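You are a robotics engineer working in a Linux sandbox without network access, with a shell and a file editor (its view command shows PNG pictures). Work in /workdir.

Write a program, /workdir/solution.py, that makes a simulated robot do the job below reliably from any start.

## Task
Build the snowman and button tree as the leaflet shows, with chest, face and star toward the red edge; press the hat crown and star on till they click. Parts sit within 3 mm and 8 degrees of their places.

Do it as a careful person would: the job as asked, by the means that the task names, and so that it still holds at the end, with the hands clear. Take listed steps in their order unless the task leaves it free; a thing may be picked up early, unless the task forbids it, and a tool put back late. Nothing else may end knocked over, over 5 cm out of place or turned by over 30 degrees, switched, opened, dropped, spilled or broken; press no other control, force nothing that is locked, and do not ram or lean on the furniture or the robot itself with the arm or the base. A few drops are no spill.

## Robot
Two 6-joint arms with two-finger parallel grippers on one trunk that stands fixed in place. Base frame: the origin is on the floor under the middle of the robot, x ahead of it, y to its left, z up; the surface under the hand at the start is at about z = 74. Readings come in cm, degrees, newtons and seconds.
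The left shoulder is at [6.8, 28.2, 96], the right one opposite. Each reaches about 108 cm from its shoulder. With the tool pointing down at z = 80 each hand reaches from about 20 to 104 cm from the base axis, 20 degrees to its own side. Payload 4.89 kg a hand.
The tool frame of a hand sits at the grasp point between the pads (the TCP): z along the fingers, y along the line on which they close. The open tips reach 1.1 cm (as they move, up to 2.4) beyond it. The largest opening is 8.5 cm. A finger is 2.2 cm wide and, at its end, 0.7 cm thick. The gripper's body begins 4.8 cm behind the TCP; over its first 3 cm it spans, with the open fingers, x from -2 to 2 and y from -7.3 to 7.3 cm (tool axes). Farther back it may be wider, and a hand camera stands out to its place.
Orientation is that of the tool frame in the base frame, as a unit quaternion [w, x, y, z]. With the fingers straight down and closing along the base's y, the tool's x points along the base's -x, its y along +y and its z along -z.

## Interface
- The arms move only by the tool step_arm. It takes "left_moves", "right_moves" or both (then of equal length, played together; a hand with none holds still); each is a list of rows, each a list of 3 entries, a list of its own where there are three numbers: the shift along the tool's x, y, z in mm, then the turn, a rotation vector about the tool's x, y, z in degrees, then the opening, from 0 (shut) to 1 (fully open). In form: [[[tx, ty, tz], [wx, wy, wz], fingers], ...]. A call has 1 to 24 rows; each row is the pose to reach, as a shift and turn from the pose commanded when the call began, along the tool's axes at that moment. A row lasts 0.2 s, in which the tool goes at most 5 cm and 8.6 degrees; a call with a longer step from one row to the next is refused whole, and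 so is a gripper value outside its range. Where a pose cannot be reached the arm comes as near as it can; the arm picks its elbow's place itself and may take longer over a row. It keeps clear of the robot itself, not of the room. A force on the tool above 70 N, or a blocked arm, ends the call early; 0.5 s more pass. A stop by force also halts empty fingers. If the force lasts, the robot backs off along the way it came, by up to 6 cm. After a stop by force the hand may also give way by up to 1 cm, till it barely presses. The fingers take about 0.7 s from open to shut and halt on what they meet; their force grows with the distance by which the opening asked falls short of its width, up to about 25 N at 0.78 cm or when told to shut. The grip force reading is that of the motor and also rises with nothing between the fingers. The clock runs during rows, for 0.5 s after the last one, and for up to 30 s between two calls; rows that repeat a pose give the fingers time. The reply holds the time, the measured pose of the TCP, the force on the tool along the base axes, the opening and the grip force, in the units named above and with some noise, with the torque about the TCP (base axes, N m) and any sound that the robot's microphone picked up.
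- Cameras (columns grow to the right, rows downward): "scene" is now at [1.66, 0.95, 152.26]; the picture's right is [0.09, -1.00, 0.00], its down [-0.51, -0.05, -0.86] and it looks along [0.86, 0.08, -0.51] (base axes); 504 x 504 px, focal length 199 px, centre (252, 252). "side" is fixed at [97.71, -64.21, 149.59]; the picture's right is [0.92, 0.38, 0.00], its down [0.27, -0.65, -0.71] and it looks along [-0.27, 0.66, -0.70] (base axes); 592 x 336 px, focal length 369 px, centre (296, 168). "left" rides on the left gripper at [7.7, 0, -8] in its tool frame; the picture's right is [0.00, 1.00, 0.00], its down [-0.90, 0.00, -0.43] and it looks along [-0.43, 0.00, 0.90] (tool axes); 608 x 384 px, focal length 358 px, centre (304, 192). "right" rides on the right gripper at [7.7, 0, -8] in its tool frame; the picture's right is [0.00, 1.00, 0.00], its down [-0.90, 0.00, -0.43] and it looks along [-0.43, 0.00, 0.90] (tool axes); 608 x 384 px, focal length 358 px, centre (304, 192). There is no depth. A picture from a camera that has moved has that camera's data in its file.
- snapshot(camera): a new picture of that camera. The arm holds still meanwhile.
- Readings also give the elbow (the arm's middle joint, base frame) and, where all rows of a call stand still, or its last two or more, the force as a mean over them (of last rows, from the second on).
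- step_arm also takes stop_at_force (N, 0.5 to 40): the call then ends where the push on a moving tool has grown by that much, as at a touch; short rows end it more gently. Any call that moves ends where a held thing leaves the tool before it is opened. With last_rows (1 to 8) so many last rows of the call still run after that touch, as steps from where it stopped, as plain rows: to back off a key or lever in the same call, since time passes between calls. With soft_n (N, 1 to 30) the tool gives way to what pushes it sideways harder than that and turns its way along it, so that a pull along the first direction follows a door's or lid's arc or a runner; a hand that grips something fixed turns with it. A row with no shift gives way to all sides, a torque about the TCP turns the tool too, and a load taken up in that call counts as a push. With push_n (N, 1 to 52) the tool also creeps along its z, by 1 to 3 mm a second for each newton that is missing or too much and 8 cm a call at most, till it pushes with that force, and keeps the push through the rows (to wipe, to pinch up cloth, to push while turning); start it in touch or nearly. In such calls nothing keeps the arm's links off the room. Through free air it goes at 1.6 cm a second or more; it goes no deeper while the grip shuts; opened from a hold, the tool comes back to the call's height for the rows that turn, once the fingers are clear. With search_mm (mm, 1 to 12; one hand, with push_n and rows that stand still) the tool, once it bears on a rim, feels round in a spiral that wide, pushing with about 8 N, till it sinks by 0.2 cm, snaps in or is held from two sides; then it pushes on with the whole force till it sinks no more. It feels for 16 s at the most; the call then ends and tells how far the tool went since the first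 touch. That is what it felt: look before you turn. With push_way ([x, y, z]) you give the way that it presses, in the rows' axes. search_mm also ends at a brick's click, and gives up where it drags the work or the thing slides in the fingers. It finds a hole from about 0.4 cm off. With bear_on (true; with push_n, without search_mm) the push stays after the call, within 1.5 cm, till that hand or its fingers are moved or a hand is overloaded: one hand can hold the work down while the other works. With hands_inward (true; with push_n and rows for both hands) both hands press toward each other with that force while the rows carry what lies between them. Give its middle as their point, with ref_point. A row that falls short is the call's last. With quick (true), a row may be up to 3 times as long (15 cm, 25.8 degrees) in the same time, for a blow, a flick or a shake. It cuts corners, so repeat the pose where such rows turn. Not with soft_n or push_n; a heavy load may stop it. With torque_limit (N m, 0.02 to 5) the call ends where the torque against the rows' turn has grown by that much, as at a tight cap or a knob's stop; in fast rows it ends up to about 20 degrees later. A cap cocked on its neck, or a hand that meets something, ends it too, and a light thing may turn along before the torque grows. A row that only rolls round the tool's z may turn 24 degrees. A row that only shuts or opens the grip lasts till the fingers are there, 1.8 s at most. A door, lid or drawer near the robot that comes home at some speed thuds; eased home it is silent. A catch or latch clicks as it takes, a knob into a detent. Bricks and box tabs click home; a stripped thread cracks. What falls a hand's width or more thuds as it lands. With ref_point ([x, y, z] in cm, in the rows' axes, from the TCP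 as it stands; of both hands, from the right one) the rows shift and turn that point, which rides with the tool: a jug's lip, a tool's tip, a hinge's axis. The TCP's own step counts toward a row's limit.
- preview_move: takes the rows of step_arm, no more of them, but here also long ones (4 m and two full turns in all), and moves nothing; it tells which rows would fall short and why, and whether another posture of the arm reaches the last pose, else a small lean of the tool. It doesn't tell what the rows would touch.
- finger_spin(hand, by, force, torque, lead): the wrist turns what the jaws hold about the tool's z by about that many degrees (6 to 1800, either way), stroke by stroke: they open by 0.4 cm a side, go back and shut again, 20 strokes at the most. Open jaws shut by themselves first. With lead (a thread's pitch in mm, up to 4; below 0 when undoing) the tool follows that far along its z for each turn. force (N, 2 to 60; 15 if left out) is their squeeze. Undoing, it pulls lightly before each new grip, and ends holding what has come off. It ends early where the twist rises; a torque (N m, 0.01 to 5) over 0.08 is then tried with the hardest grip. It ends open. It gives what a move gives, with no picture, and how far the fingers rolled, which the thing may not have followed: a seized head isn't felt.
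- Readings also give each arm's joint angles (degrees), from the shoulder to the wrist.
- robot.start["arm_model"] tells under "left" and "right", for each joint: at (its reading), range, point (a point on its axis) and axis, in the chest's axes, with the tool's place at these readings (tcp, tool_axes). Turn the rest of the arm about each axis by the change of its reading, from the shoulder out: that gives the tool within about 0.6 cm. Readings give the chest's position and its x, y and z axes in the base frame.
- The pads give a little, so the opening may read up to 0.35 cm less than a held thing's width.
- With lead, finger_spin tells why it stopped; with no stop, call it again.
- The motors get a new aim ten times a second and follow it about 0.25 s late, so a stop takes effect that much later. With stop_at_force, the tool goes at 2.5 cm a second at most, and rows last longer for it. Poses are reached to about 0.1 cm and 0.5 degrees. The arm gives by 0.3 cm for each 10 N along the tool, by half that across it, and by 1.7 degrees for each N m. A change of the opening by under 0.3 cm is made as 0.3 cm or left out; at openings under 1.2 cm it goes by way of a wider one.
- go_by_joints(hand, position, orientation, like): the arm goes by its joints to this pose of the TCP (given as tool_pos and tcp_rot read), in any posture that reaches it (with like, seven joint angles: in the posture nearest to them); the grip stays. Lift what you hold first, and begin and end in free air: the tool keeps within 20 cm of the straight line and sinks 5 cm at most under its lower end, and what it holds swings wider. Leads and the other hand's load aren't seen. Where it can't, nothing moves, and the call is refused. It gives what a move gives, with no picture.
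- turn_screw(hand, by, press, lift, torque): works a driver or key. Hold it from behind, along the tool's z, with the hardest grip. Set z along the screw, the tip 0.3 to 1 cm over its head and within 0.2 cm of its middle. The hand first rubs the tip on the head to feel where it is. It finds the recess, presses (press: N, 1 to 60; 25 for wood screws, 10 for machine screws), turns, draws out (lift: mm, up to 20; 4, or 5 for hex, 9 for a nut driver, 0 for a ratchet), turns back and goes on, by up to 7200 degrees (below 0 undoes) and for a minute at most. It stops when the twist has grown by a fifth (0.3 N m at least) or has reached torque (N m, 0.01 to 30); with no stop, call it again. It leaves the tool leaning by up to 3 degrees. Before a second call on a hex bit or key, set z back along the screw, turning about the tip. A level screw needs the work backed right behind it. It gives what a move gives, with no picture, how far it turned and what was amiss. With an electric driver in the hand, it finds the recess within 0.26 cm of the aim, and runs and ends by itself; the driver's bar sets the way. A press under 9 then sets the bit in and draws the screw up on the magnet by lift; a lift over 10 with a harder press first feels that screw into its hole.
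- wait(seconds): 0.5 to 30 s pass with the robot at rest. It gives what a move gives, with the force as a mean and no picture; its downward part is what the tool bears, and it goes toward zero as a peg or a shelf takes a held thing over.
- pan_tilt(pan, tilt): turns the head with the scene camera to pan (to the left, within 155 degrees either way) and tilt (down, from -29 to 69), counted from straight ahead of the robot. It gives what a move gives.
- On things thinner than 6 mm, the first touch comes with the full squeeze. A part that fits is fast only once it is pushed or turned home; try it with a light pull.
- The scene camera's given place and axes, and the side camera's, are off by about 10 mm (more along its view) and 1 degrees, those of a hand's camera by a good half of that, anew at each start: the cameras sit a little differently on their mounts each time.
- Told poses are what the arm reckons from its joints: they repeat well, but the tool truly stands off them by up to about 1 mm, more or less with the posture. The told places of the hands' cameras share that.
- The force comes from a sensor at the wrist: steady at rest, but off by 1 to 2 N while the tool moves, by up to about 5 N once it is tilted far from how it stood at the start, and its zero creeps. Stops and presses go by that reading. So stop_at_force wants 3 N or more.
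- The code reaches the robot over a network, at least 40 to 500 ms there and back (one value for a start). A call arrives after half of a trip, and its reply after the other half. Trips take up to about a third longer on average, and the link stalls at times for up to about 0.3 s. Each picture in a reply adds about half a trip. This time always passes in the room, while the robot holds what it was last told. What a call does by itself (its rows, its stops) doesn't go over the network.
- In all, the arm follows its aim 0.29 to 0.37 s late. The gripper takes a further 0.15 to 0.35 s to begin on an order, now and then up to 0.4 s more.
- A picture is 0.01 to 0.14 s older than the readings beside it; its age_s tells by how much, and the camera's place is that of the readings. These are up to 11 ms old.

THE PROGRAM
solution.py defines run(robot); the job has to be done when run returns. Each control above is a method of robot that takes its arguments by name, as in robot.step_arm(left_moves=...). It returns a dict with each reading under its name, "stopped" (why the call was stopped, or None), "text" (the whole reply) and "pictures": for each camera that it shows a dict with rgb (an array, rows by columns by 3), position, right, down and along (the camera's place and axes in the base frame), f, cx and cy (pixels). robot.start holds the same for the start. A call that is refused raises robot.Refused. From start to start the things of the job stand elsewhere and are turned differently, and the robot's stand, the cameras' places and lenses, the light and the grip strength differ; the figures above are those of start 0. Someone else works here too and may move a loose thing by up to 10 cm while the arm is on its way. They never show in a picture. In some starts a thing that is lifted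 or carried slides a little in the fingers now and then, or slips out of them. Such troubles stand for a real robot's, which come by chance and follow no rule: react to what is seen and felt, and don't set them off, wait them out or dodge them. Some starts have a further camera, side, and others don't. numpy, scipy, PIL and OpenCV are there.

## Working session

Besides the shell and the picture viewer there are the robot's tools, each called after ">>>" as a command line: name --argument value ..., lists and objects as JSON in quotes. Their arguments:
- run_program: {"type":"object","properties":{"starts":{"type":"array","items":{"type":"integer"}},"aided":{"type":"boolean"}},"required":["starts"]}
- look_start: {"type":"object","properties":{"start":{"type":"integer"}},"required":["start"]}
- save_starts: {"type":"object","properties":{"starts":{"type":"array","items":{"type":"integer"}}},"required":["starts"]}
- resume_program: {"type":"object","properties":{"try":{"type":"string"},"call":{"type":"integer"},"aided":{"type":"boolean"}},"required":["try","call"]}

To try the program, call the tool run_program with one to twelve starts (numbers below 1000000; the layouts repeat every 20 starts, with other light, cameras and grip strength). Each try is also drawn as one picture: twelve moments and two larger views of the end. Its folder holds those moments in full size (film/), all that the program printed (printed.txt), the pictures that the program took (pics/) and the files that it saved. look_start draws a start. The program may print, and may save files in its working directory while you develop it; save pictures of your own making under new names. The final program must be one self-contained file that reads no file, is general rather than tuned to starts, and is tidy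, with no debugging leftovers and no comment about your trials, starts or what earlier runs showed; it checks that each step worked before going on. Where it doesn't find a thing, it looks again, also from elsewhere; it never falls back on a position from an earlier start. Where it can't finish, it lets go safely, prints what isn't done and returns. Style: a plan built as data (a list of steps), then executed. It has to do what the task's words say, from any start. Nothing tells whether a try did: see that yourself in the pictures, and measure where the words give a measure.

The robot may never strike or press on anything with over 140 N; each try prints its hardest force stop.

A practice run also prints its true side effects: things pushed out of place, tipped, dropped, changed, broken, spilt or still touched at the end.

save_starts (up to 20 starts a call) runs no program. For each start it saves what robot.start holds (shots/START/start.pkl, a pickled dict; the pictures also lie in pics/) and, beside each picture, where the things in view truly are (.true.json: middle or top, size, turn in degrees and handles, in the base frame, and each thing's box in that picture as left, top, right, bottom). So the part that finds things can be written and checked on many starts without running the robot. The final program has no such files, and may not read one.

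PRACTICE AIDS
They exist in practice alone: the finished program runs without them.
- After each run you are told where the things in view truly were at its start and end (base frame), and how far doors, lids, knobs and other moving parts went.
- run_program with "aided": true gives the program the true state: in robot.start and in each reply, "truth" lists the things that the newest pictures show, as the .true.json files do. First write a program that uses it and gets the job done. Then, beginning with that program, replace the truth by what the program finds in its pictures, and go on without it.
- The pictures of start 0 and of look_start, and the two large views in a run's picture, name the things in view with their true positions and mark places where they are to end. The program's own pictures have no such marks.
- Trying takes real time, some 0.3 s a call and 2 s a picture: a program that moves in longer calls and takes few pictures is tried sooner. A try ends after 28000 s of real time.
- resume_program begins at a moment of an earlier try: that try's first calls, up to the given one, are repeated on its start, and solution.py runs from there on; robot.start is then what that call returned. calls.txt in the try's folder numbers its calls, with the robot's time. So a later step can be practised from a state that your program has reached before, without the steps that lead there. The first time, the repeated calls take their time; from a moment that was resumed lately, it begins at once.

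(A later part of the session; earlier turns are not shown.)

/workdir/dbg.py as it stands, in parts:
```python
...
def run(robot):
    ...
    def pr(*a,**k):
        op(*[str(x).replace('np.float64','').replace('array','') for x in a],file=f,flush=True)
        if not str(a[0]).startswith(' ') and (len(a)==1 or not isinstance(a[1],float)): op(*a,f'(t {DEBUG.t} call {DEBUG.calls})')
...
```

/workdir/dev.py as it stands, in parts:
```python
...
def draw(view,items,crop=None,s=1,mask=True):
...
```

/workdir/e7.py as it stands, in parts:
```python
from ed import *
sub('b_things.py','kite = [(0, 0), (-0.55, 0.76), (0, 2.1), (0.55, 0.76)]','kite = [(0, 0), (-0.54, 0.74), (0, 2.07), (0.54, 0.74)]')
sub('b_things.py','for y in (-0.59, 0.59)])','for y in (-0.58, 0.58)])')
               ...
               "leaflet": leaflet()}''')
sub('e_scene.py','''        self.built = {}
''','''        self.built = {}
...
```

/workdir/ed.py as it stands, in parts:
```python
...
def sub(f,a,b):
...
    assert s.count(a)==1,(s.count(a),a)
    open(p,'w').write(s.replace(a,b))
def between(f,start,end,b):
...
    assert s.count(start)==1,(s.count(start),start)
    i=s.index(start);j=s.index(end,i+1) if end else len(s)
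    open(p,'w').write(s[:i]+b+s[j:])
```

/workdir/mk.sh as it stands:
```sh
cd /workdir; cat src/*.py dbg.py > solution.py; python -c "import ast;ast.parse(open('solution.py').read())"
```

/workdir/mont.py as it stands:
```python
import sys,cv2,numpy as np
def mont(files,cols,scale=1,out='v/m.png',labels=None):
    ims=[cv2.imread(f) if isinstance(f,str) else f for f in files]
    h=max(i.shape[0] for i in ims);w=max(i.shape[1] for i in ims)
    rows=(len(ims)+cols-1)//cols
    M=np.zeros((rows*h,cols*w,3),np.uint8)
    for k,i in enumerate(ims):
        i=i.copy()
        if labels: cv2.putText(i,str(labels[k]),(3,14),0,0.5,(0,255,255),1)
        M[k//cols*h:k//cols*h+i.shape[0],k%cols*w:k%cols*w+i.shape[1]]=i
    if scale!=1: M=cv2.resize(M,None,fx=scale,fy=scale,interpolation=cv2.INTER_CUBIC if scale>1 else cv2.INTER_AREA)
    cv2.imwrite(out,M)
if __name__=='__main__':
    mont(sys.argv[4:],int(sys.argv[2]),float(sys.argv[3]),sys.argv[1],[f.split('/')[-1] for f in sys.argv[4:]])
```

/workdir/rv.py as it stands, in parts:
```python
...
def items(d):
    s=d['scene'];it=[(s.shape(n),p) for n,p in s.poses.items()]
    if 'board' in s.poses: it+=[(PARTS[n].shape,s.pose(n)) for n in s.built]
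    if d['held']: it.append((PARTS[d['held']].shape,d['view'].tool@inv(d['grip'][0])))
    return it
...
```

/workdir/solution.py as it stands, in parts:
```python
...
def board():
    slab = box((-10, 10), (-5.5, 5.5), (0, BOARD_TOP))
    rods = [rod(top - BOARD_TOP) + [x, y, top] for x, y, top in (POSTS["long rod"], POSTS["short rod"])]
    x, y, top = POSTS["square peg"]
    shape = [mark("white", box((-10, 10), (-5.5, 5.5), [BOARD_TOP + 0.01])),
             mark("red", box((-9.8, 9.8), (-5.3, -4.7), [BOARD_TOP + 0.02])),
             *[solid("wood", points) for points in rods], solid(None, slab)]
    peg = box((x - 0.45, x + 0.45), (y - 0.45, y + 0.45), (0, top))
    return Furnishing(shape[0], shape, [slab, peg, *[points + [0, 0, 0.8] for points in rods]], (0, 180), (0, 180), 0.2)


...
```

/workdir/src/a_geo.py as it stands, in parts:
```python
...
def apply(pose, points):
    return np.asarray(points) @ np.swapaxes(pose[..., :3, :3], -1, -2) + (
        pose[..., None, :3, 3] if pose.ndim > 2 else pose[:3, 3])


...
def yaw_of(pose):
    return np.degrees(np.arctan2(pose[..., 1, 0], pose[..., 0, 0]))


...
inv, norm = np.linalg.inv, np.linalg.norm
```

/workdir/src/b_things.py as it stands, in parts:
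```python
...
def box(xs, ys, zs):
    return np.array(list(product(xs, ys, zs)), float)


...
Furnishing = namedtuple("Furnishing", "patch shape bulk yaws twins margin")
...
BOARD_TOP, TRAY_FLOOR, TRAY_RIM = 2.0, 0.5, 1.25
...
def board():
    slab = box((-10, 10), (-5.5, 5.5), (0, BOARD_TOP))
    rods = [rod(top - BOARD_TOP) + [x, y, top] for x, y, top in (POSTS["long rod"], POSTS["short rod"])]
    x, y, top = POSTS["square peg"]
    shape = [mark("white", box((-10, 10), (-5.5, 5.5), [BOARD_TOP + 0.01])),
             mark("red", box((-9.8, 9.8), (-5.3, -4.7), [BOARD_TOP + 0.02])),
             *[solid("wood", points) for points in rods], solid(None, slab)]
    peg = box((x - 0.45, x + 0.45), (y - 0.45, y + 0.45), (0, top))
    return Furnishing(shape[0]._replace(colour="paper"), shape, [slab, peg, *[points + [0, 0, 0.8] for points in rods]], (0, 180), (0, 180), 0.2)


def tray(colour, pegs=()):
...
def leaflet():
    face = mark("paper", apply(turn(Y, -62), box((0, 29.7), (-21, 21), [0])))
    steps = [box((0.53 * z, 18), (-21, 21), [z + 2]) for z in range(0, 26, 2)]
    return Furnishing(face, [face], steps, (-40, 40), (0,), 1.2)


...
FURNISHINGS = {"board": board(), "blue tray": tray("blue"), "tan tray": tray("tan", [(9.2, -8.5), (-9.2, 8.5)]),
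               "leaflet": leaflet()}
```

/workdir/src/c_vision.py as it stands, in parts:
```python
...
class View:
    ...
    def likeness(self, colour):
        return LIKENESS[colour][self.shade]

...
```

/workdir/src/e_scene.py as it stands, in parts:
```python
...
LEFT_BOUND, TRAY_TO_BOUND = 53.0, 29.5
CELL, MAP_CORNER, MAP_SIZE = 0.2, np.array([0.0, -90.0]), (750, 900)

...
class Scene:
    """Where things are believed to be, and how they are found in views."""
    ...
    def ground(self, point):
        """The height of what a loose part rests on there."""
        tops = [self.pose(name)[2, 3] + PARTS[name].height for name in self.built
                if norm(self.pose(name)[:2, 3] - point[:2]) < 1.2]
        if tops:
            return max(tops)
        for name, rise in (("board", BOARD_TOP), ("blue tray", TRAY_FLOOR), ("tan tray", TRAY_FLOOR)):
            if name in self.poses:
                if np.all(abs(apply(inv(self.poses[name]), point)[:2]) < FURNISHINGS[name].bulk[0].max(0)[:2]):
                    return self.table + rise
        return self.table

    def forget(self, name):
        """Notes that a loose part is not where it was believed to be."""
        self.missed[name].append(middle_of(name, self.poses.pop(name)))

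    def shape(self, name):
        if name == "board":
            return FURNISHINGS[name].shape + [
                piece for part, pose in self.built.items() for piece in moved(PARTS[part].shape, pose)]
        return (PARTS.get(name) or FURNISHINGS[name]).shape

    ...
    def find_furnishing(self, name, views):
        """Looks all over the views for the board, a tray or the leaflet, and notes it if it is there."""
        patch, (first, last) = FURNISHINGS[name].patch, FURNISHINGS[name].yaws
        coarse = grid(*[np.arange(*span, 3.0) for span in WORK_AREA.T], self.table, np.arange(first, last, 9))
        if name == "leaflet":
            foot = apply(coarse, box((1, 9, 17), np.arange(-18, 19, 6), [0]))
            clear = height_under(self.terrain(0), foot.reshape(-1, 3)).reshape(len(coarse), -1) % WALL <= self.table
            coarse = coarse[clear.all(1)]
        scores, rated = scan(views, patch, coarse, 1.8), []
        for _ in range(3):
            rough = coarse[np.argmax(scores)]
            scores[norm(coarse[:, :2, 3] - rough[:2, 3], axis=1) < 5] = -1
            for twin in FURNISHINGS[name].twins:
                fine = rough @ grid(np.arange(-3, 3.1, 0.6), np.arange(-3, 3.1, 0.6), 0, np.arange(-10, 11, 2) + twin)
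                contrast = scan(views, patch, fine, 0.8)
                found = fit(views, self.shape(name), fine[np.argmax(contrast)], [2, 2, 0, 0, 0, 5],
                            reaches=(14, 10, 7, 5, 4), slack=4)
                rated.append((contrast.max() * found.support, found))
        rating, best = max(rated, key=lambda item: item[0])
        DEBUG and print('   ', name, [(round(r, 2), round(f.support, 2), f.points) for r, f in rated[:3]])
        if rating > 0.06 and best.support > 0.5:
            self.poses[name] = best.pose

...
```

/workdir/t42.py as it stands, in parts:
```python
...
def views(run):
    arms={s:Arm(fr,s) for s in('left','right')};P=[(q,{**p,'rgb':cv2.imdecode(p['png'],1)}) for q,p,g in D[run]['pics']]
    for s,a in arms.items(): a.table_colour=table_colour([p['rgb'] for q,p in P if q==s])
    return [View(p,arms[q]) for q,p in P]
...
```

```bash
cd /workdir && sed -n 270,530p src/g_job.py; cat t42.py t41.py rp.py ed.py
```

```text
    def make_room(self, name):
        """Moves aside a loose part that keeps the fingers from this one."""
        scene, rated = self.scene, []
        for other in [other for other in PARTS if other in scene.poses and other != name]:
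            distance = norm(scene.poses[other][:2, 3] - scene.poses[name][:2, 3])
            if distance < 9 and self.picks(other):
                pose = scene.poses.pop(other)
                rated.append((distance + 10 * (not self.picks(name)), other))
                scene.poses[other] = pose
        if not rated:
            raise Setback(f"no grip reaches the {name}")
        _, other = min(rated)
        DEBUG and print('   make room', rated)
        self.fetch(other, aside(scene, other, scene.poses[other]), 0.3, aside_only=True)
        self.put_down(aside(scene, other, self.arm.pose @ inv(self.grip.tool)))

    def take(self, name, pick):
        arm, scene = self.arm, self.scene
        DEBUG and print('   take', name, arm.side, 'cost', round(pick.cost, 1), 'heading', heading_of(pick.tool).round(), 'lean', np.degrees(np.arcsin(pick.tool[2, 0])).round(), pick.grip.width, pick.opening)
        arm.opening = pick.opening
        self.travel(shift(z=PARTS[name].height + 1.2) @ pick.tool)
        seen = scene.settle(name, [self.snap("pregrip " + name)], scene.poses[name])
        DEBUG and print('   pregrip', round(seen.support, 2), seen.points, (seen.pose - scene.poses[name])[:3, 3])
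        if seen.points > 8 and (seen.support < 0.3 or norm((seen.pose - scene.poses[name])[:2, 3]) > 0.4):
            self.rise(4)
            raise Setback(f"the {name} is no longer under the fingers")
        self.spoilt.append(pick.tool)
        if arm.slide(pick.tool, 0.5, stop_at_force=6):
            short = arm.pose[2, 3] - pick.tool[2, 3]
            self.rise(0.2 if short < 0.2 else 6)
            if short >= 0.2:
                raise Setback(f"the fingers met something on their way to the {name}")
        arm.open_to(0)
        if abs(arm.gap - pick.grip.width) > 0.3:
            width = arm.gap
            arm.open_to(pick.opening)
            self.rise(6)
            raise Setback(f"the fingers shut to {width:.1f} cm instead of on the {name}")
        in_hand = inv(arm.pose) @ scene.poses.pop(name)
        in_hand[1, 3] -= apply(in_hand, apply(pick.grip.tool, (0, 0, 0)))[1]
        self.held, self.grip = name, pick.grip._replace(tool=inv(in_hand))
        DEBUG and print('   gap', arm.gap, arm.force)

    def let_go(self, pose):
        """Opens the fingers and lifts them clear; the part is then believed to be at this pose."""
        name, self.held = self.held, None
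        self.check(self.arm.open_to(self.grip.width + 1.2))
        self.scene.poses[name] = pose
        self.rise(PARTS[name].height + 1.5)

    def put_down(self, stages):
        """Sets the held part down in one of these resting poses."""
        scene, arm = self.scene, self.arm
        place = plan_place(scene, scene.terrain(0), arm, arm.aim, self.grip, stages, 1.0)
        if place is None:
            raise Setback(f"there is no place to put the {self.held} down")
        DEBUG and print('   put down', place.part[:3, 3].round(1), yaw_of(place.part).round(), tilt_of(place.part).round(), place.short)
        self.travel(shift(z=3) @ place.tool, low=True)
        self.check_grip(arm.slide(shift(z=0.03) @ place.tool, 0.4, stop_at_force=4))
        self.let_go(place.part)

    def measure_grip(self, view):
        """Finds how the held part sits in the fingers."""
        name = self.held
        believed = view.tool @ inv(self.grip.tool)
        frame = shift(*middle_of(name, believed)) @ turn(Z, heading_of(view.tool))
        shape, twist = PARTS[name].shape + PARTS[name].details, 4 * (PARTS[name].period == 360)
        found = fit([view], shape, believed, [0.3, 0.2, 0, 0, 0, twist], frame, (10, 6, 4, 4), 2.5)
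        slid = fit([view], shape, believed, [0.8, 0.1, 0, 0, 0, twist], frame, (26, 16, 10, 6, 4, 4), 2.5)
        DEBUG and print('   in hand', name, *[(round(f.support, 2), f.points, six_of(inv(frame) @ f.pose @ inv(believed) @ frame).round(2)) for f in (found, slid)])
        if slid.support > found.support + 0.08:
            found = slid
        if found.support > 0.55:
            self.grip = self.grip._replace(tool=inv(found.pose) @ view.tool)
        covered = np.zeros(view.free.shape, np.uint8)
        for piece in PARTS[name].shape:
            fill(covered, view.project(apply(view.tool @ inv(self.grip.tool), piece.points)), 1)
        view.free &= cv2.dilate(covered, np.ones((11, 11), np.uint8)) == 0

    def plan_down(self, step):
        scene, arm = self.scene, self.arm
        place = plan_place(scene, scene.terrain(0), arm, arm.aim, self.grip, self.goals(step), may_fall(step))
        if place is None:
            raise Setback(f"the {step.part} cannot be placed in this grip")
        return place

    def aim_at(self, step):
        """Measures the held part and its post in one picture, and plans the way down."""
        scene, arm, post = self.scene, self.arm, POSTS[step.post]
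        level = scene.table + TRAVEL_LEVEL
        for attempt in range(3):
            tool = self.plan_down(step).tool
            hovers = [raised(shift(*apply(turn(Z, heading_of(tool)), (back, 0, 0))) @ tool, level) for back in (5, 4, 0)]
            self.travel(next((hover for hover in hovers if np.isfinite(arm.strain(hover))), hovers[-1]))
            view = self.snap("hover " + step.part)
            self.measure_grip(view)
            before = scene.poses["board"]
            if not scene.track("board", [view]):
                self.find_board(heading_of(tool))
            if apart(before, scene.poses["board"])[0] < 1:
                break
        else:
            raise Setback("the board does not stay where it was seen")
        if step.post == "square peg":
            self.travel(shift(z=post.top) @ self.plan_down(step).tool)
            view = self.snap("low " + step.part)
            self.measure_grip(view)
            scene.track("board", [view])
        else:
            tip = scene.poses["board"] @ shift(*post)
            found = fit([view], ROD_TIP, tip, [0.1, 0.1, 0, 0, 0, 0], reaches=(3, 2, 2))
            DEBUG and print('   tip', round(found.support, 2), found.points, turn(Z, -heading_of(tool))[:2, :2] @ (found.pose - tip)[:2, 3])
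            if found.support > 0.7 and found.points >= 6:
                scene.poses["board"] = found.pose @ inv(shift(*post))
        return self.plan_down(step)

    def find_board(self, heading):
        """Finds the board again from wider views."""
        scene = self.scene
        for attempt in range(4):
            views = self.look_at(apply(scene.poses["board"], (0, 0, 4)), 36 + 4 * attempt, heading + 50 * attempt, 20,
                                 scene.table + TRAVEL_LEVEL, "reboard")
            for view in views:
                if self.held:
                    self.measure_grip(view)
                if not scene.track("board", views):
                    scene.find_furnishing("board", views)
                if scene.track("board", views):
                    return
        raise Setback("the board is not where it was")

    def lower(self, tool, depth, near):
        """Lowers the held part over its post toward this tool pose, giving way where it catches.

        Gives the pose as corrected by that, and how far above it the hand ended.
        """
        arm = self.arm
        self.travel(shift(z=depth + 1.2) @ tool)
        self.check(arm.rest_at(arm.aim))
        calm, lag = arm.force, ((arm.aim - arm.pose) @ inv(self.grip.tool))[:2, 3]
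        tool = shift(*lag) @ tool
        for force in (7, 7, 10, 10, 13):
            stopped = arm.slide(shift(z=0.05) @ tool, 0.5, stop_at_force=force)
            self.check_grip(stopped)
            left = arm.pose[2, 3] - tool[2, 3]
            DEBUG and print('   down', bool(stopped), 'left', round(left, 2), 'of', round(depth, 2), turn(Z, -heading_of(tool))[:3, :3] @ (arm.force - calm), 'lag', turn(Z, -heading_of(tool))[:2, :2] @ lag)
            if not stopped or left < near or arm.clicked:
                break
            arm.rest_at(shift(z=left - 0.2) @ tool)
            push = (arm.force - calm)[:2]
            DEBUG and print('   feel', turn(Z, -heading_of(tool))[:3, :3] @ (arm.force - calm))
            tool = shift(*(0.07 * push / max(norm(push), 1))) @ tool
            arm.slide(shift(z=left + 0.5) @ tool)
        return tool, left

    def fit_on(self, step):
        """Lowers the held part over its post, presses it home if it clicks, and lets go."""
        arm, scene = self.arm, self.scene
        place = self.aim_at(step)
        depth = scene.table + POSTS[step.post].top - place.part[2, 3] - place.short
        DEBUG and print('   place', step.part, 'heading', heading_of(place.tool).round(), 'lean', np.degrees(np.arcsin(place.tool[2, 0])).round(), 'short', round(place.short, 2), 'cost', round(place.cost, 1))
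        arm.clicked = False
        near = 0.55 if step.clicks else 0.35
        tool, left = self.lower(place.tool, depth, near)
        if left > max(near, depth - 2) and not arm.clicked:
            DEBUG and self.snap("stuck " + step.part)
            self.check(arm.slide(shift(z=depth + 1.2) @ tool))
            raise Setback(f"the {step.part} stuck {left:.1f} cm above its place")
        if step.clicks:
            self.press(step, shift(z=max(left - 0.2, 0)) @ tool)
        self.let_go(place.part)
        scene.built[step.part] = inv(scene.poses["board"]) @ scene.poses.pop(step.part)

    def press(self, step, tool):
        """Presses the held part down, harder each time, until it clicks."""
        arm = self.arm
        for force in (12, 20, 28, 38):
            if arm.clicked:
                break
            stopped = arm.slide(shift(z=-force / 30 - 0.1) @ tool, 0.15, stop_at_force=force)
            DEBUG and print('   press', force, bool(stopped), round(arm.pose[2, 3] - tool[2, 3], 2), arm.force)
            self.check_grip(stopped)
        if not arm.clicked:
            self.check(arm.slide(shift(z=3) @ tool, 0.5, stop_at_force=5))
            raise Setback(f"the {step.part} did not click")
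        arm.slide(shift(z=0.05) @ tool)

    def verify(self, step):
        """Looks whether the part sits in its place; if not, it counts as loose again."""
        scene, name, part = self.scene, step.part, PARTS[step.part]
        heading, misplaced = heading_of(self.arm.aim), None
        for turned, lean in ((0, -5), (70, 5), (-70, 20)):
            for view in self.look_at(middle_of(name, scene.pose(name)), 25, heading + turned, lean, scene.table + 21,
                                     "after " + name):
                if scene.track("board", [view]) is False:
                    self.find_board(heading)
                seat = scene.pose(name)
                for yaw in range(0, max(part.period, 1), 20):
                    found = fit([view], part.shape, seat @ turn(Z, yaw), [0.08, 0.08, 0.5, 0, 0, 8 * bool(part.period)],
                                None, (8, 5, 3, 2), 1.6)
                    *_, high, _, _, twist = six_of(inv(seat) @ found.pose)
                    DEBUG and (yaw == 0 or found.support > 0.7) and print('   verify', name, round(found.support, 2), found.points, six_of(inv(seat) @ found.pose).round(2))
                    if found.support > 0.5 and abs(high) < 0.6 and abs(wrap(twist, part.period or 360)) < 5:
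                        return
                    if found.support > (misplaced.support if misplaced else 0.7):
                        misplaced = found
        if step.clicks:
            print(f"The {name} clicked, but the pictures do not confirm how it sits.")
            return
        scene.poses[name] = misplaced.pose if misplaced else scene.pose(name)
        del scene.built[name]
        raise Setback(f"the {name} does not sit as it should")

    def set_aside(self):
        """Frees the hand, if it holds a part."""
        if self.held:
            self.put_down(aside(self.scene, self.held, self.arm.pose @ inv(self.grip.tool)))

    def build(self, step):
        self.spoilt, refused = [], 0
        for _ in range(10):
            try:
                if self.held and (self.held != step.part or refused >= 2):
                    self.set_aside()
                if not self.held:
                    refused = 0
                    self.fetch(step.part, self.goals(step), may_fall(step))
                self.fit_on(step)
                self.verify(step)
                return
            except Setback as setback:
                refused += 1
                print(f"{step.part}: {setback}; trying again")
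        raise Setback(f"the {step.part} is not in its place")

    def finish(self):
        """Lets go of anything held and takes the hand away."""
        for action in (self.set_aside, lambda: self.travel(parking(self.arm))):
            try:
                action()
            except Impasse as impasse:
                print("While clearing up:", impasse)


def run(robot):
    builder = Builder(robot)
    try:
        builder.get_ready()
        for step in PLAN:
            DEBUG and print(step.part, DEBUG.t)
            builder.build(step)
        print("The snowman and the tree are built.")
    except Impasse as impasse:
        missing = [step.part for step in PLAN if step.part not in builder.scene.built]
        print(f"Stopped because {impasse}. Not in place: {', '.join(missing)}.")
    builder.finish()
from rv import *
D=pickle.load(open('v/setups.pkl','rb'))
def views(run):
    arms={s:Arm(fr,s) for s in('left','right')};P=[(q,{**p,'rgb':cv2.imdecode(p['png'],1)}) for q,p,g in D[run]['pics']]
    for s,a in arms.items(): a.table_colour=table_colour([p['rgb'] for q,p in P if q==s])
    return [View(p,arms[q]) for q,p in P]
def printed(v):
    g=np.log(v.rgb.mean(2)+.08)
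    lines=cv2.morphologyEx(g,cv2.MORPH_BLACKHAT,np.ones((5,5),np.uint8))
    return lines
if __name__=='__main__':
  ims=[]
  for run,k in(('023_start501',6),('021_start411',6),('015_start302',7),('021_start400',6),('023_start504',5)):
    v=views(run)[k];l=np.log(cv2.GaussianBlur(v.rgb,(0,0),2)+.08)
    ims+=[draw(v,[]),cv2.applyColorMap(np.clip((l[...,0]-l[...,2])*1000+100,0,255).astype(np.uint8),cv2.COLORMAP_TURBO),cv2.cvtColor(np.clip(printed(v)*2000,0,255).astype(np.uint8),cv2.COLOR_GRAY2BGR)]
  mont(ims,3,.75,'v/a.png',['']*len(ims))
from rv import *
D={}
for f in sorted(glob.glob('runs/0[12][513]_*/views.pkl')):
    run=f[5:17]
    if run[:3] in('011','013'): continue
    L=pickle.load(open(f,'rb'))
    s=L[min(18,len(L)-1)]['poses']
    D[run]=dict(pics=[(d['side'],d['pic'],d['gap']) for d in L[:10]],poses={k:s[k] for k in FURNISHINGS if k in s})
P=__import__('rp').pics('023_start501')
D['023_start501']=dict(pics=[(q,{**{k:v for k,v in p.items() if k!='rgb'},'png':cv2.imencode('.png',p['rgb'])[1]},8.5) for q,p,f in P[:10]],poses=dict(D['015_start301']['poses']))
pickle.dump(D,open('v/setups.pkl','wb'))
for run,d in sorted(D.items(),key=lambda r:int(r[0][-2:])%20):
    s=d['poses'];l=s.get('leaflet')
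    print(int(run[-2:])%20,run[-3:],None if l is None else (l[:2,3].round().tolist(),round(yaw_of(l)),'tray',s['blue tray'][:2,3].round().tolist()),end=' | ')
# rebuild the set-up of a run from its pics folder
from rv import *
import json
def pics(run):
    out=[]
    for f in sorted(glob.glob(f'/workdir/runs/{run}/pics/*.json')):
        if '/000_' in f: continue
        p=json.load(open(f));p={k:np.array(v) if isinstance(v,list) else v for k,v in p.items()};p['rgb']=cv2.imread(f[:-4]+'png')[...,::-1].copy();out.append((f.split('_')[-1][:-5],p,f))
        if len(out)>=60: break
    return out
def setup(run):
    P=pics(run);b=Builder(fr);arms={a.side:a for a in b.arms};s=b.scene
    for side,a in arms.items(): a.table_colour=table_colour([p['rgb'] for q,p,f in P[:10] if q==side])
    V=[View(p,arms[q]) for q,p,f in P[:18]]
    for n in FURNISHINGS: s.find_furnishing(n,V[:10])
    s.left_bound=max(s.poses["blue tray"][1,3]+TRAY_TO_BOUND,LEFT_BOUND)
    for a in arms.values():
        F=fit([v for v in V if v.arm is a],s.shape('board'),s.poses['board'],[2,2,.1,0,0,5],reaches=(16,12,8,6,4,3,2,2),mount_play=[.7,.7,1.2,.7,.7,.7])
    for v in V: v.uncover()
    s.table=F.pose[2,3];s.poses['board']=F.pose
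    for n,p in s.poses.items(): p[2,3]=s.table;s.track(n,V[:10])
    s.find_parts(list(PARTS),V[:10])
    for a in b.arms: a.aim=parking(a)
    return b,V,P
if __name__=='__main__':
    b,V,P=setup(sys.argv[1]);s=b.scene
    for n,p in s.poses.items(): print(n,p[:3,3].round(1),yaw_of(p).round(),tilt_of(p).round())
    it=[(s.shape(n),p) for n,p in s.poses.items()]
    mont([draw(V[k],it) for k in (0,1,5,6,10,14)],2,1,'v/a.png',list('abcdef'))
import os
def sub(f,a,b):
    p=f if os.path.exists(f) else '/workdir/src/'+f;s=open(p).read()
    assert s.count(a)==1,(s.count(a),a)
    open(p,'w').write(s.replace(a,b))
def between(f,start,end,b):
    p=f if os.path.exists(f) else '/workdir/src/'+f;s=open(p).read()
    assert s.count(start)==1,(s.count(start),start)
    i=s.index(start);j=s.index(end,i+1) if end else len(s)
    open(p,'w').write(s[:i]+b+s[j:])
```

```bash
cd /workdir && python - <<'E'
from ed import *
between('e_scene.py','        for name, rise in (("board", BOARD_TOP)','    def forget','''        floors = [rise for name, rise in FLOORS.items() if name in self.poses and self.covers(name, point)]
        return self.table + max(floors, default=0)

    def covers(self, name, points):
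        """Which of the points lie over the board or over a tray."""
        return np.all(abs(apply(inv(self.poses[name]), points)[..., :2]) < FURNISHINGS[name].bulk[0].max(0)[:2], -1)

''')
between('e_scene.py','        if name == "leaflet":\n            foot','        scores, rated =','''        if name == "leaflet":
            for other in set(FLOORS) & set(self.poses):
                coarse = coarse[~self.covers(other, apply(coarse, LEAFLET_FOOT)).any(1)]
''')
sub('e_scene.py','CELL, MAP_CORNER','''FLOORS = {"board": BOARD_TOP, "blue tray": TRAY_FLOOR, "tan tray": TRAY_FLOOR}
LEAFLET_FOOT = box((1, 9, 17), np.arange(-18, 19, 6), [0])
CELL, MAP_CORNER''')
E
sh mk.sh; cat rv.py; cat > t43.py <<'E'
from t42 import *
import time, solution
from multiprocessing import Pool
def one(run):
    import io,contextlib
    V=views(run);s=Scene(74.);t=time.time()
    buf=io.StringIO()
    with contextlib.redirect_stdout(buf):
        for n in FURNISHINGS: s.find_furnishing(n,V)
    return run,s.poses,buf.getvalue(),time.time()-t
if __name__=='__main__':
    runs=sorted(D,key=lambda r:int(r[-2:])%20)
    with Pool(2) as p:
        R=p.map(one,runs)
    for run,P,txt,t in R:
        L=txt.strip().splitlines()
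        f=lambda n:(P[n][:2,3].round().astype(int).tolist(),int(yaw_of(P[n]).round())) if n in P else None
        print(int(run[-2:])%20,run[-3:],'board',f('board'),'blue',f('blue tray'),'leaf',f('leaflet'),L[-1].replace('np.float64','')[11:] if L else '',round(t))
E
python t43.py
```

```text
from dev import *
def load(run,keep=lambda d:True):
    f=glob.glob(f'/workdir/runs/{run}*/views.pkl')[0] if '_' in run else glob.glob(f'/workdir/runs/*_start{run}/views.pkl')[-1]
    L=pickle.load(open(f,'rb'));arms={s:Arm(fr,s) for s in('left','right')};out=[]
    for s,a in arms.items():
        S=[cv2.imdecode(d['pic']['png'],1) for d in L[:10] if d['side']==s and d['tag']=='survey']
        a.table_colour=table_colour(S) if S else [e for e in L if e['side']==s or 1][-1]['gains']
    for k,d in enumerate(L):
        d['k']=k
        if not keep(d): continue
        a=arms[d['side']];a.mount=[e for e in L if e['side']==d['side']][-1]['mount'];a.gap=d['gap']
        p=dict(d['pic']);p['rgb']=cv2.imdecode(p.pop('png'),1);d['rgb']=p['rgb']
        d['view']=View(p,a);s=Scene(d['table']);s.poses=dict(d['poses']);s.built=dict(d['built']);d['scene']=s;out.append(d)
    return out
def items(d):
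    s=d['scene'];it=[(s.shape(n),p) for n,p in s.poses.items()]
    if 'board' in s.poses: it+=[(PARTS[n].shape,s.pose(n)) for n in s.built]
    if d['held']: it.append((PARTS[d['held']].shape,d['view'].tool@inv(d['grip'][0])))
    return it
if __name__=='__main__':
    L=load(sys.argv[1])
    if len(sys.argv)==2:
        print(' | '.join(f"{k} {d['tag']} c{d['call']}" for k,d in enumerate(L)))
    else:
        ks=eval(sys.argv[2]);raw=len(sys.argv)>3 and 'r' in sys.argv[3]
        mont([L[k]['rgb'][...,::-1] if raw else draw(L[k]['view'],items(L[k])) for k in ks],2 if len(ks)<7 else 3,1 if len(ks)<7 else .75,'v/a.png',[f"{k} {L[k]['tag']}" for k in ks])
0 400 board ([82, 0], -176) blue ([74, 30], 0) leaf ([98, 35], -2)  4
0 500 board ([83, -1], -176) blue ([75, 30], 1) leaf ([98, 35], -2)  5
1 301 board ([59, -1], -84) blue ([54, 25], 2) leaf ([76, 24], -9)  6
1 501 board ([58, -2], -84) blue ([54, 25], 1) leaf ([77, 24], -10)  6
2 302 board ([100, 13], 177) blue ([70, 23], -1) leaf None  4
2 502 board ([76, -4], -97) blue ([70, 23], -1) leaf ([92, 23], -3)  3
3 303 board ([74, 3], 133) blue ([74, 31], 0) leaf ([48, 57], -42)  4
3 503 board ([74, 2], 140) blue ([74, 31], 0) leaf ([97, 22], -12)  3
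4 304 board ([60, -5], -168) blue ([55, 24], 4) leaf ([73, 28], 1)  6
4 504 board ([59, -5], -168) blue ([54, 24], 4) leaf ([72, 29], 1)  6
5 305 board ([62, 3], -51) blue ([64, 32], -2) leaf ([84, 36], -7)  5
5 505 board ([62, 3], -51) blue ([64, 32], -3) leaf ([85, 36], -7)  4
6 406 board ([59, 3], 63) blue ([59, 29], 0) leaf ([82, 29], 9)  5
7 307 board ([67, 2], -91) blue ([60, 30], -6) leaf ([82, 29], 9)  5
7 507 board ([67, 1], -91) blue ([59, 29], -6) leaf ([82, 28], 10)  4
8 408 board ([53, -2], 177) blue ([54, 23], 7) leaf ([78, 23], 5)  4
9 409 board ([63, -1], 8) blue ([66, 28], 1) leaf ([88, 30], -10)  5
10 310 board ([79, 3], 0) blue ([72, 31], 172) leaf ([94, 38], -10)  4
10 410 board ([79, 3], 0) blue ([73, 32], 171) leaf ([95, 38], -11)  5
10 510 board ([79, 3], 1) blue ([73, 31], 172) leaf ([95, 38], -10)  3
11 411 board ([73, 3], -161) blue ([69, 30], 3) leaf ([92, 24], 9)  4
11 511 board ([73, 4], -160) blue ([69, 30], 4) leaf ([90, 33], 9)  4
12 412 board ([57, -2], 5) blue ([54, 24], -3) leaf ([71, 34], 1)  5
13 313 board ([68, 6], 25) blue ([69, 34], 0) leaf ([93, 33], 4)  5
13 413 board ([68, 7], 25) blue ([69, 35], 0) leaf ([93, 33], 4)  5
13 513 board ([68, 7], 24) blue ([69, 34], 0) leaf ([92, 33], 3)  5
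14 414 board ([56, -2], 25) blue ([56, 23], -1) leaf ([76, 19], 8)  5
15 315 board ([77, -2], -71) blue ([74, 26], -3) leaf ([99, 24], -10)  4
16 316 board ([55, 9], 27) blue ([54, 35], -1) leaf ([76, 34], 0)  6
16 416 board ([55, 8], 27) blue ([53, 35], -1) leaf ([76, 34], 1)  4
17 417 board ([68, 2], 1) blue ([65, 31], -3) leaf ([87, 26], 1)  5
17 517 board ([68, 2], 1) blue ([64, 30], -3) leaf ([86, 25], 2)  5
18 318 board ([64, -1], -141) blue ([65, 27], -5) leaf ([88, 24], -9)  5
18 418 board ([64, -1], -141) blue ([64, 26], -5) leaf ([86, 23], -9)  5
18 518 board ([65, -1], -141) blue ([65, 25], -5) leaf ([88, 23], -9)  4
19 319 board ([72, -1], -9) blue ([69, 25], 0) leaf ([93, 21], 1)  4
```

```bash
cd /workdir && cat dev.py; cat > t44.py <<'E'
from t42 import *
import dev
ims=[];names=[]
for run in sys.argv[1:]:
    run=[r for r in D if r.endswith(run)][0]
    V=views(run);s=Scene(74.)
    Scene.find_furnishing.__globals__['DEBUG']=True
    for n in FURNISHINGS: s.find_furnishing(n,V)
    it=[(s.shape(n),p) for n,p in s.poses.items()]
    for k in (0,1,5,6):
        ims+=[draw(V[k],it),cv2.cvtColor((V[k].likeness('paper')*255).astype(np.uint8),cv2.COLOR_GRAY2BGR)];names+=[run[-3:]+f' {k}','']
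mont(ims,4,.6,'v/a.png',names)
E
python t44.py 302 303
```

```text
import glob,pickle,time,sys
exec(''.join(open(f).read() for f in sorted(glob.glob('/workdir/src/*.py'))))
from mont import mont
DEBUG=None;BOARD=FURNISHINGS["board"].shape
np.set_printoptions(precision=2,suppress=True,linewidth=170)
class FR: pass
fr=FR();fr.start=pickle.load(open('/workdir/shots/0/start.pkl','rb'))
def draw(view,items,crop=None,s=1,mask=True):
    im=np.clip(view.rgb[...,::-1]*125,0,255).astype(np.uint8)
    if mask: im[(cv2.morphologyEx(view.free.astype(np.uint8),cv2.MORPH_GRADIENT,np.ones((2,2),np.uint8))>0)]=(255,0,255)
    x,y,w,h=crop or (0,0,608,384)
    im=cv2.warpAffine(im,np.array([[s,0,-x*s+(s-1)/2],[0,s,-y*s+(s-1)/2]],float),(int(w*s),int(h*s)),flags=cv2.INTER_CUBIC)
    for shape,pose in items:
        for c,p,n in outline(view,shape,pose):
            for u in view.project(apply(pose,p)):
                cv2.circle(im,(int(((u[0]-x+.5)*s-.5)*8),int(((u[1]-y+.5)*s-.5)*8)),6,(0,255,255),-1,cv2.LINE_AA,3)
    return im
def around(view,p,cm,px=300):
    u=view.project(np.array(p,float));r=int(cm*view.scale_at(p));return dict(crop=(int(u[0])-r,int(u[1])-r,2*r,2*r),s=px/2/r)
def calibrated(f):
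    L,T=pickle.load(open(f,'rb'));b=T['snow board'];B=shift(*b['centre'][:2],74)@turn(Z,b['yaw']);out=[]
    for side in('right','left'):
        a=Arm(fr,side);V=[(t,View(p,a)) for t,s,p in L if s==side];P=B
        for k in range(2):
            F=fit([v for t,v in V if t in('survey','board')],BOARD,P,[2,2,.3,0,0,5],reaches=(16,12,8,6,4,3,2) if k==0 else (3,2,2),mount_play=[.7,.7,1.2,.7,.7,.7]);P=F.pose
        for t,v in V: v.uncover()
        print(side,six_of(inv(B)@P)[[0,1,2,5]],six_of(a.mount),round(F.support,2));out+=V
    return out,T
    board [(np.float64(0.24), np.float64(0.51), 443), (np.float64(0.21), np.float64(0.46), 527), (np.float64(0.14), np.float64(0.34), 355)]
    blue tray [(np.float64(0.81), np.float64(0.97), 505), (np.float64(0.29), np.float64(0.61), 498), (np.float64(0.28), np.float64(0.67), 477)]
    tan tray [(np.float64(0.5), np.float64(0.96), 454), (np.float64(0.2), np.float64(0.73), 434), (np.float64(0.19), np.float64(0.65), 431)]
    leaflet [(np.float64(0.07), np.float64(0.43), 37), (np.float64(0.1), np.float64(0.45), 54), (np.float64(0.09), np.float64(0.6), 48)]
    board [(np.float64(0.43), np.float64(0.81), 1934), (np.float64(0.27), np.float64(0.5), 2065), (np.float64(0.14), np.float64(0.39), 439)]
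    blue tray [(np.float64(0.84), np.float64(0.97), 433), (np.float64(0.3), np.float64(0.68), 404), (np.float64(0.24), np.float64(0.57), 474)]
    tan tray [(np.float64(0.45), np.float64(0.98), 487), (np.float64(0.17), np.float64(0.69), 483), (np.float64(0.08), np.float64(0.51), 435)]
    leaflet [(np.float64(0.12), np.float64(0.53), 41), (np.float64(0.11), np.float64(0.54), 68), (np.float64(0.07), np.float64(0.47), 33)]
```

View /workdir/v/a.png

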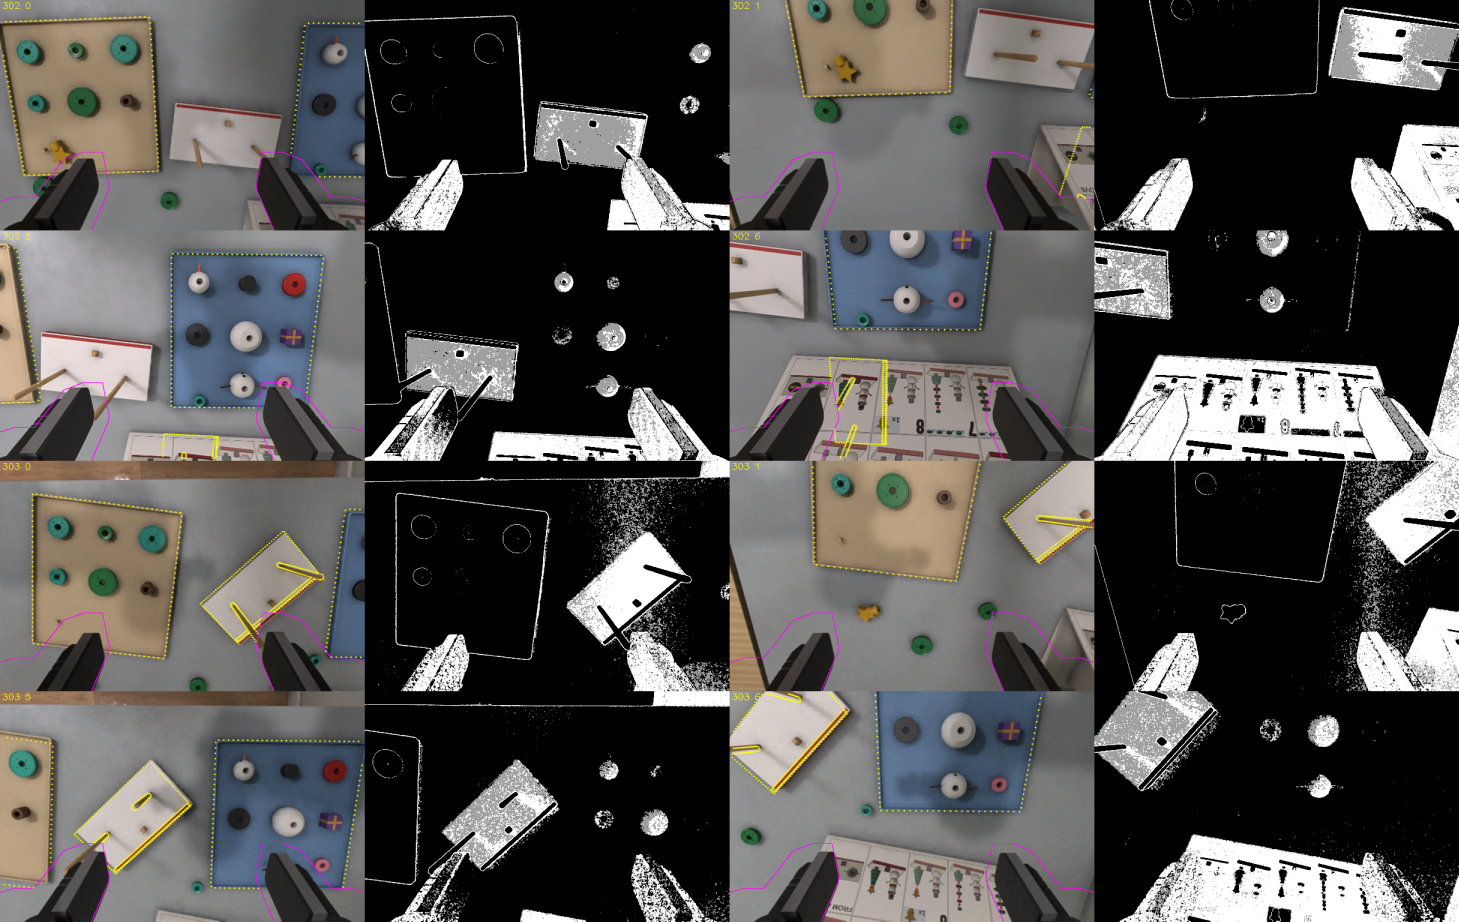

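```bash
cd /workdir && python - <<'E'
from ed import *
sub('b_things.py','''Furnishing(shape[0]._replace(colour="paper"), shape, [slab, peg, *[points + [0, 0, 0.8] for points in rods]], (0, 180), (0, 180), 0.2)''','''Furnishing(shape[0], shape, [slab, peg, *[points + [0, 0, 0.8] for points in rods]], (0, 180), (0, 180), 0.2)''')
sub('b_things.py','(-40, 40), (0,), 1.2','(-27, 28), (0,), 1.2')
E
cat > t43.py <<'E'
from t42 import *
import time
from multiprocessing import Pool
Scene.find_furnishing.__globals__['DEBUG']=True
def one(run):
    import io,contextlib
    V=views(run);s=Scene(74.);t=time.time()
    buf=io.StringIO()
    with contextlib.redirect_stdout(buf):
        for n in FURNISHINGS: s.find_furnishing(n,V)
    return run,s.poses,buf.getvalue(),time.time()-t
if __name__=='__main__':
    runs=sorted(D,key=lambda r:int(r[-2:])%20)
    with Pool(2) as p:
        R=p.map(one,runs)
    for run,P,txt,t in R:
        L=[re.sub(r'np.float64|[(),a-z\[\]]','',l).split() for l in txt.strip().splitlines()]
        g=lambda l:' '.join(a[1:]+'/'+b[1:] for a,b in zip(l[::3],l[1::3]))
        f=lambda n:' '.join(map(str,(*P[n][:2,3].round().astype(int),int(yaw_of(P[n]).round())))) if n in P else None
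        print(int(run[-2:])%20,run[-3:],'B',f('board'),'|',g(L[0]),'| L',f('leaflet'),'|',g(L[-1]))
E
python t43.py; python t44.py 411 511
```

```text
0 400 B 82 0 -176 | .24/.52 .45/.97 .08/.43 | L 97 35 -2 | .29/.0 .18/.92 .18/.95
0 500 B 83 -1 -176 | .24/.55 .4/.93 .11/.51 | L 98 35 -2 | .07/.59 .11/.58 .23/.96
1 301 B 59 -2 -78 | .16/.48 .22/.65 .1/.53 | L 76 24 -9 | .29/.79 .09/.46 .12/.56
1 501 B 58 -2 -84 | .19/.49 .31/.82 .07/.37 | L 77 24 -10 | .39/.93 .12/.55 .08/.56
2 302 B 76 -4 -97 | .23/.51 .42/.92 .13/.51 | L 92 22 -4 | .21/.87 .09/.47 .14/.72
2 502 B 76 -4 -97 | .19/.5 .31/.81 .14/.53 | L 92 21 -3 | .15/.63 .2/.8 .06/.43
3 303 B 74 3 133 | .34/.81 .22/.52 .08/.42 | L 97 22 -12 | .11/.54 .09/.54 .06/.47
3 503 B 73 2 133 | .21/.67 .15/.48 .04/.27 | L 98 27 -12 | .1/.51 .13/.68 .14/.84
4 304 B 60 -5 -168 | .22/.54 .34/.85 .07/.34 | L 73 28 1 | .09/.52 .17/.74 .06/.48
4 504 B 59 -5 -168 | .21/.53 .34/.84 .07/.33 | L 72 29 1 | .33/.92 .14/.62 .18/.77
5 305 B 62 3 -51 | .21/.5 .36/.87 .08/.39 | L 84 36 -7 | .27/.95 .08/.41 .14/.79
5 505 B 62 3 -51 | .23/.53 .42/.96 .08/.42 | L 85 36 -7 | .29/.92 .06/.38 .09/.41
6 406 B 60 4 63 | .33/.86 .18/.46 .08/.43 | L 82 29 9 | .34/.92 .09/.45 .14/.53
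7 307 B 67 2 -91 | .18/.49 .28/.78 .06/.36 | L 82 29 9 | .3/.94 .13/.6 .09/.56
7 507 B 67 1 -91 | .19/.47 .33/.83 .06/.33 | L 82 28 10 | .35/.94 .16/.7 .16/.54
8 408 B 53 -2 177 | .17/.51 .24/.7 .07/.53 | L 78 23 5 | .3/.91 .16/.64 .25/.92
9 409 B 63 -1 8 | .38/.93 .2/.49 .08/.52 | L 88 30 -10 | .29/.93 .12/.64 .08/.43
10 310 B 79 3 0 | .3/.81 .21/.55 .12/.55 | L 94 38 -10 | .37/.99 .27/.99 .15/.72
10 410 B 79 3 0 | .31/.73 .21/.5 .13/.57 | L 95 38 -11 | .34/.98 .21/.98 .17/.82
10 510 B 79 2 0 | .31/.84 .2/.54 .12/.55 | L 95 37 -10 | .35/.99 .2/.95 .16/.8
11 411 B 73 3 -161 | .22/.53 .35/.82 .09/.43 | L 92 24 9 | .3/.97 .09/.59 .16/.72
11 511 B 73 4 -160 | .16/.43 .23/.62 .11/.49 | L 91 24 9 | .17/.87 .08/.6 .06/.5
12 412 B 57 -2 5 | .26/.82 .15/.48 .05/.34 | L 71 34 1 | .3/.9 .12/.62 .1/.56
13 313 B 68 6 25 | .48/.96 .26/.51 .1/.54 | L 93 33 4 | .41/.0 .41/.0 .1/.47
13 413 B 68 7 25 | .42/.97 .23/.54 .12/.54 | L 93 33 4 | .37/.97 .19/.68 .07/.43
13 513 B 68 7 24 | .31/.89 .18/.52 .1/.63 | L 92 33 3 | .28/.0 .19/.77 .39/.0
14 414 B 56 -2 25 | .27/.76 .17/.5 .06/.36 | L 76 19 8 | .36/.88 .13/.59 .18/.88
15 315 B 77 -2 -71 | .23/.55 .4/.92 .06/.41 | L None | .07/.44 .1/.44 .1/.54
16 316 B 55 9 27 | .2/.64 .15/.49 .11/.55 | L 76 34 0 | .31/.8 .22/.81 .09/.47
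16 416 B 55 8 27 | .35/.9 .21/.55 .1/.53 | L 76 34 1 | .42/.98 .13/.57 .08/.4
17 417 B 68 2 1 | .29/.71 .21/.53 .08/.48 | L 87 26 1 | .31/.96 .13/.64 .11/.75
17 517 B 68 2 1 | .38/.88 .23/.54 .09/.42 | L 86 25 2 | .38/.97 .29/.97 .15/.65
18 318 B 66 0 -141 | .17/.49 .29/.85 .07/.48 | L 88 24 -9 | .3/.97 .11/.72 .09/.55
18 418 B 64 -1 -141 | .21/.53 .37/.94 .08/.4 | L 86 23 -9 | .33/.97 .14/.64 .14/.59
18 518 B 65 -1 -141 | .17/.43 .32/.81 .09/.49 | L 88 23 -9 | .26/.85 .12/.54 .13/.79
19 319 B 72 -1 -9 | .26/.55 .45/.94 .09/.45 | L 93 19 1 | .21/.93 .15/.68 .28/.95
    board [(np.float64(0.22), np.float64(0.53), 1997), (np.float64(0.35), np.float64(0.82), 1830), (np.float64(0.09), np.float64(0.43), 1953)]
    blue tray [(np.float64(0.8), np.float64(0.93), 466), (np.float64(0.27), np.float64(0.61), 491), (np.float64(0.27), np.float64(0.63), 403)]
    tan tray [(np.float64(0.45), np.float64(0.94), 498), (np.float64(0.16), np.float64(0.62), 523), (np.float64(0.16), np.float64(0.59), 467)]
    leaflet [(np.float64(0.3), np.float64(0.97), 88), (np.float64(0.09), np.float64(0.59), 59), (np.float64(0.16), np.float64(0.72), 72)]
    board [(np.float64(0.16), np.float64(0.43), 1997), (np.float64(0.23), np.float64(0.62), 1828), (np.float64(0.11), np.float64(0.49), 451)]
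    blue tray [(np.float64(0.55), np.float64(0.77), 462), (np.float64(0.22), np.float64(0.54), 488), (np.float64(0.21), np.float64(0.56), 400)]
    tan tray [(np.float64(0.42), np.float64(0.91), 496), (np.float64(0.21), np.float64(0.71), 513), (np.float64(0.15), np.float64(0.61), 468)]
    leaflet [(np.float64(0.17), np.float64(0.87), 95), (np.float64(0.08), np.float64(0.6), 101), (np.float64(0.06), np.float64(0.5), 29)]
```

View /workdir/v/a.png

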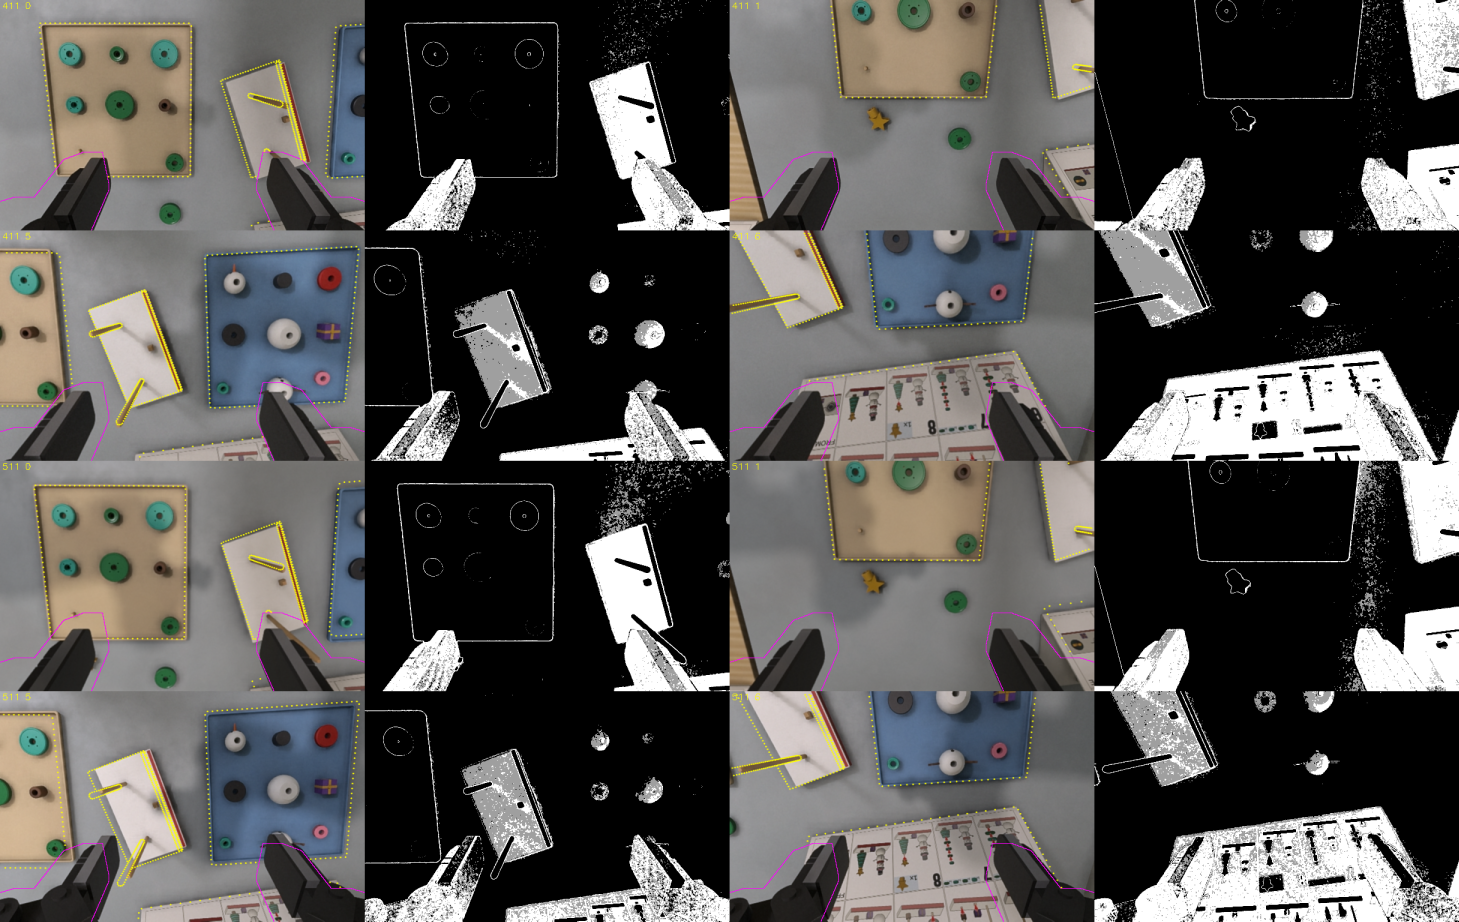

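```bash
cd /workdir && python t44.py 315 303 | grep leaf
```

```text
    leaflet [(np.float64(0.07), np.float64(0.44), 35), (np.float64(0.1), np.float64(0.44), 37), (np.float64(0.1), np.float64(0.54), 77)]
    leaflet [(np.float64(0.11), np.float64(0.54), 63), (np.float64(0.09), np.float64(0.54), 69), (np.float64(0.06), np.float64(0.47), 29)]
```

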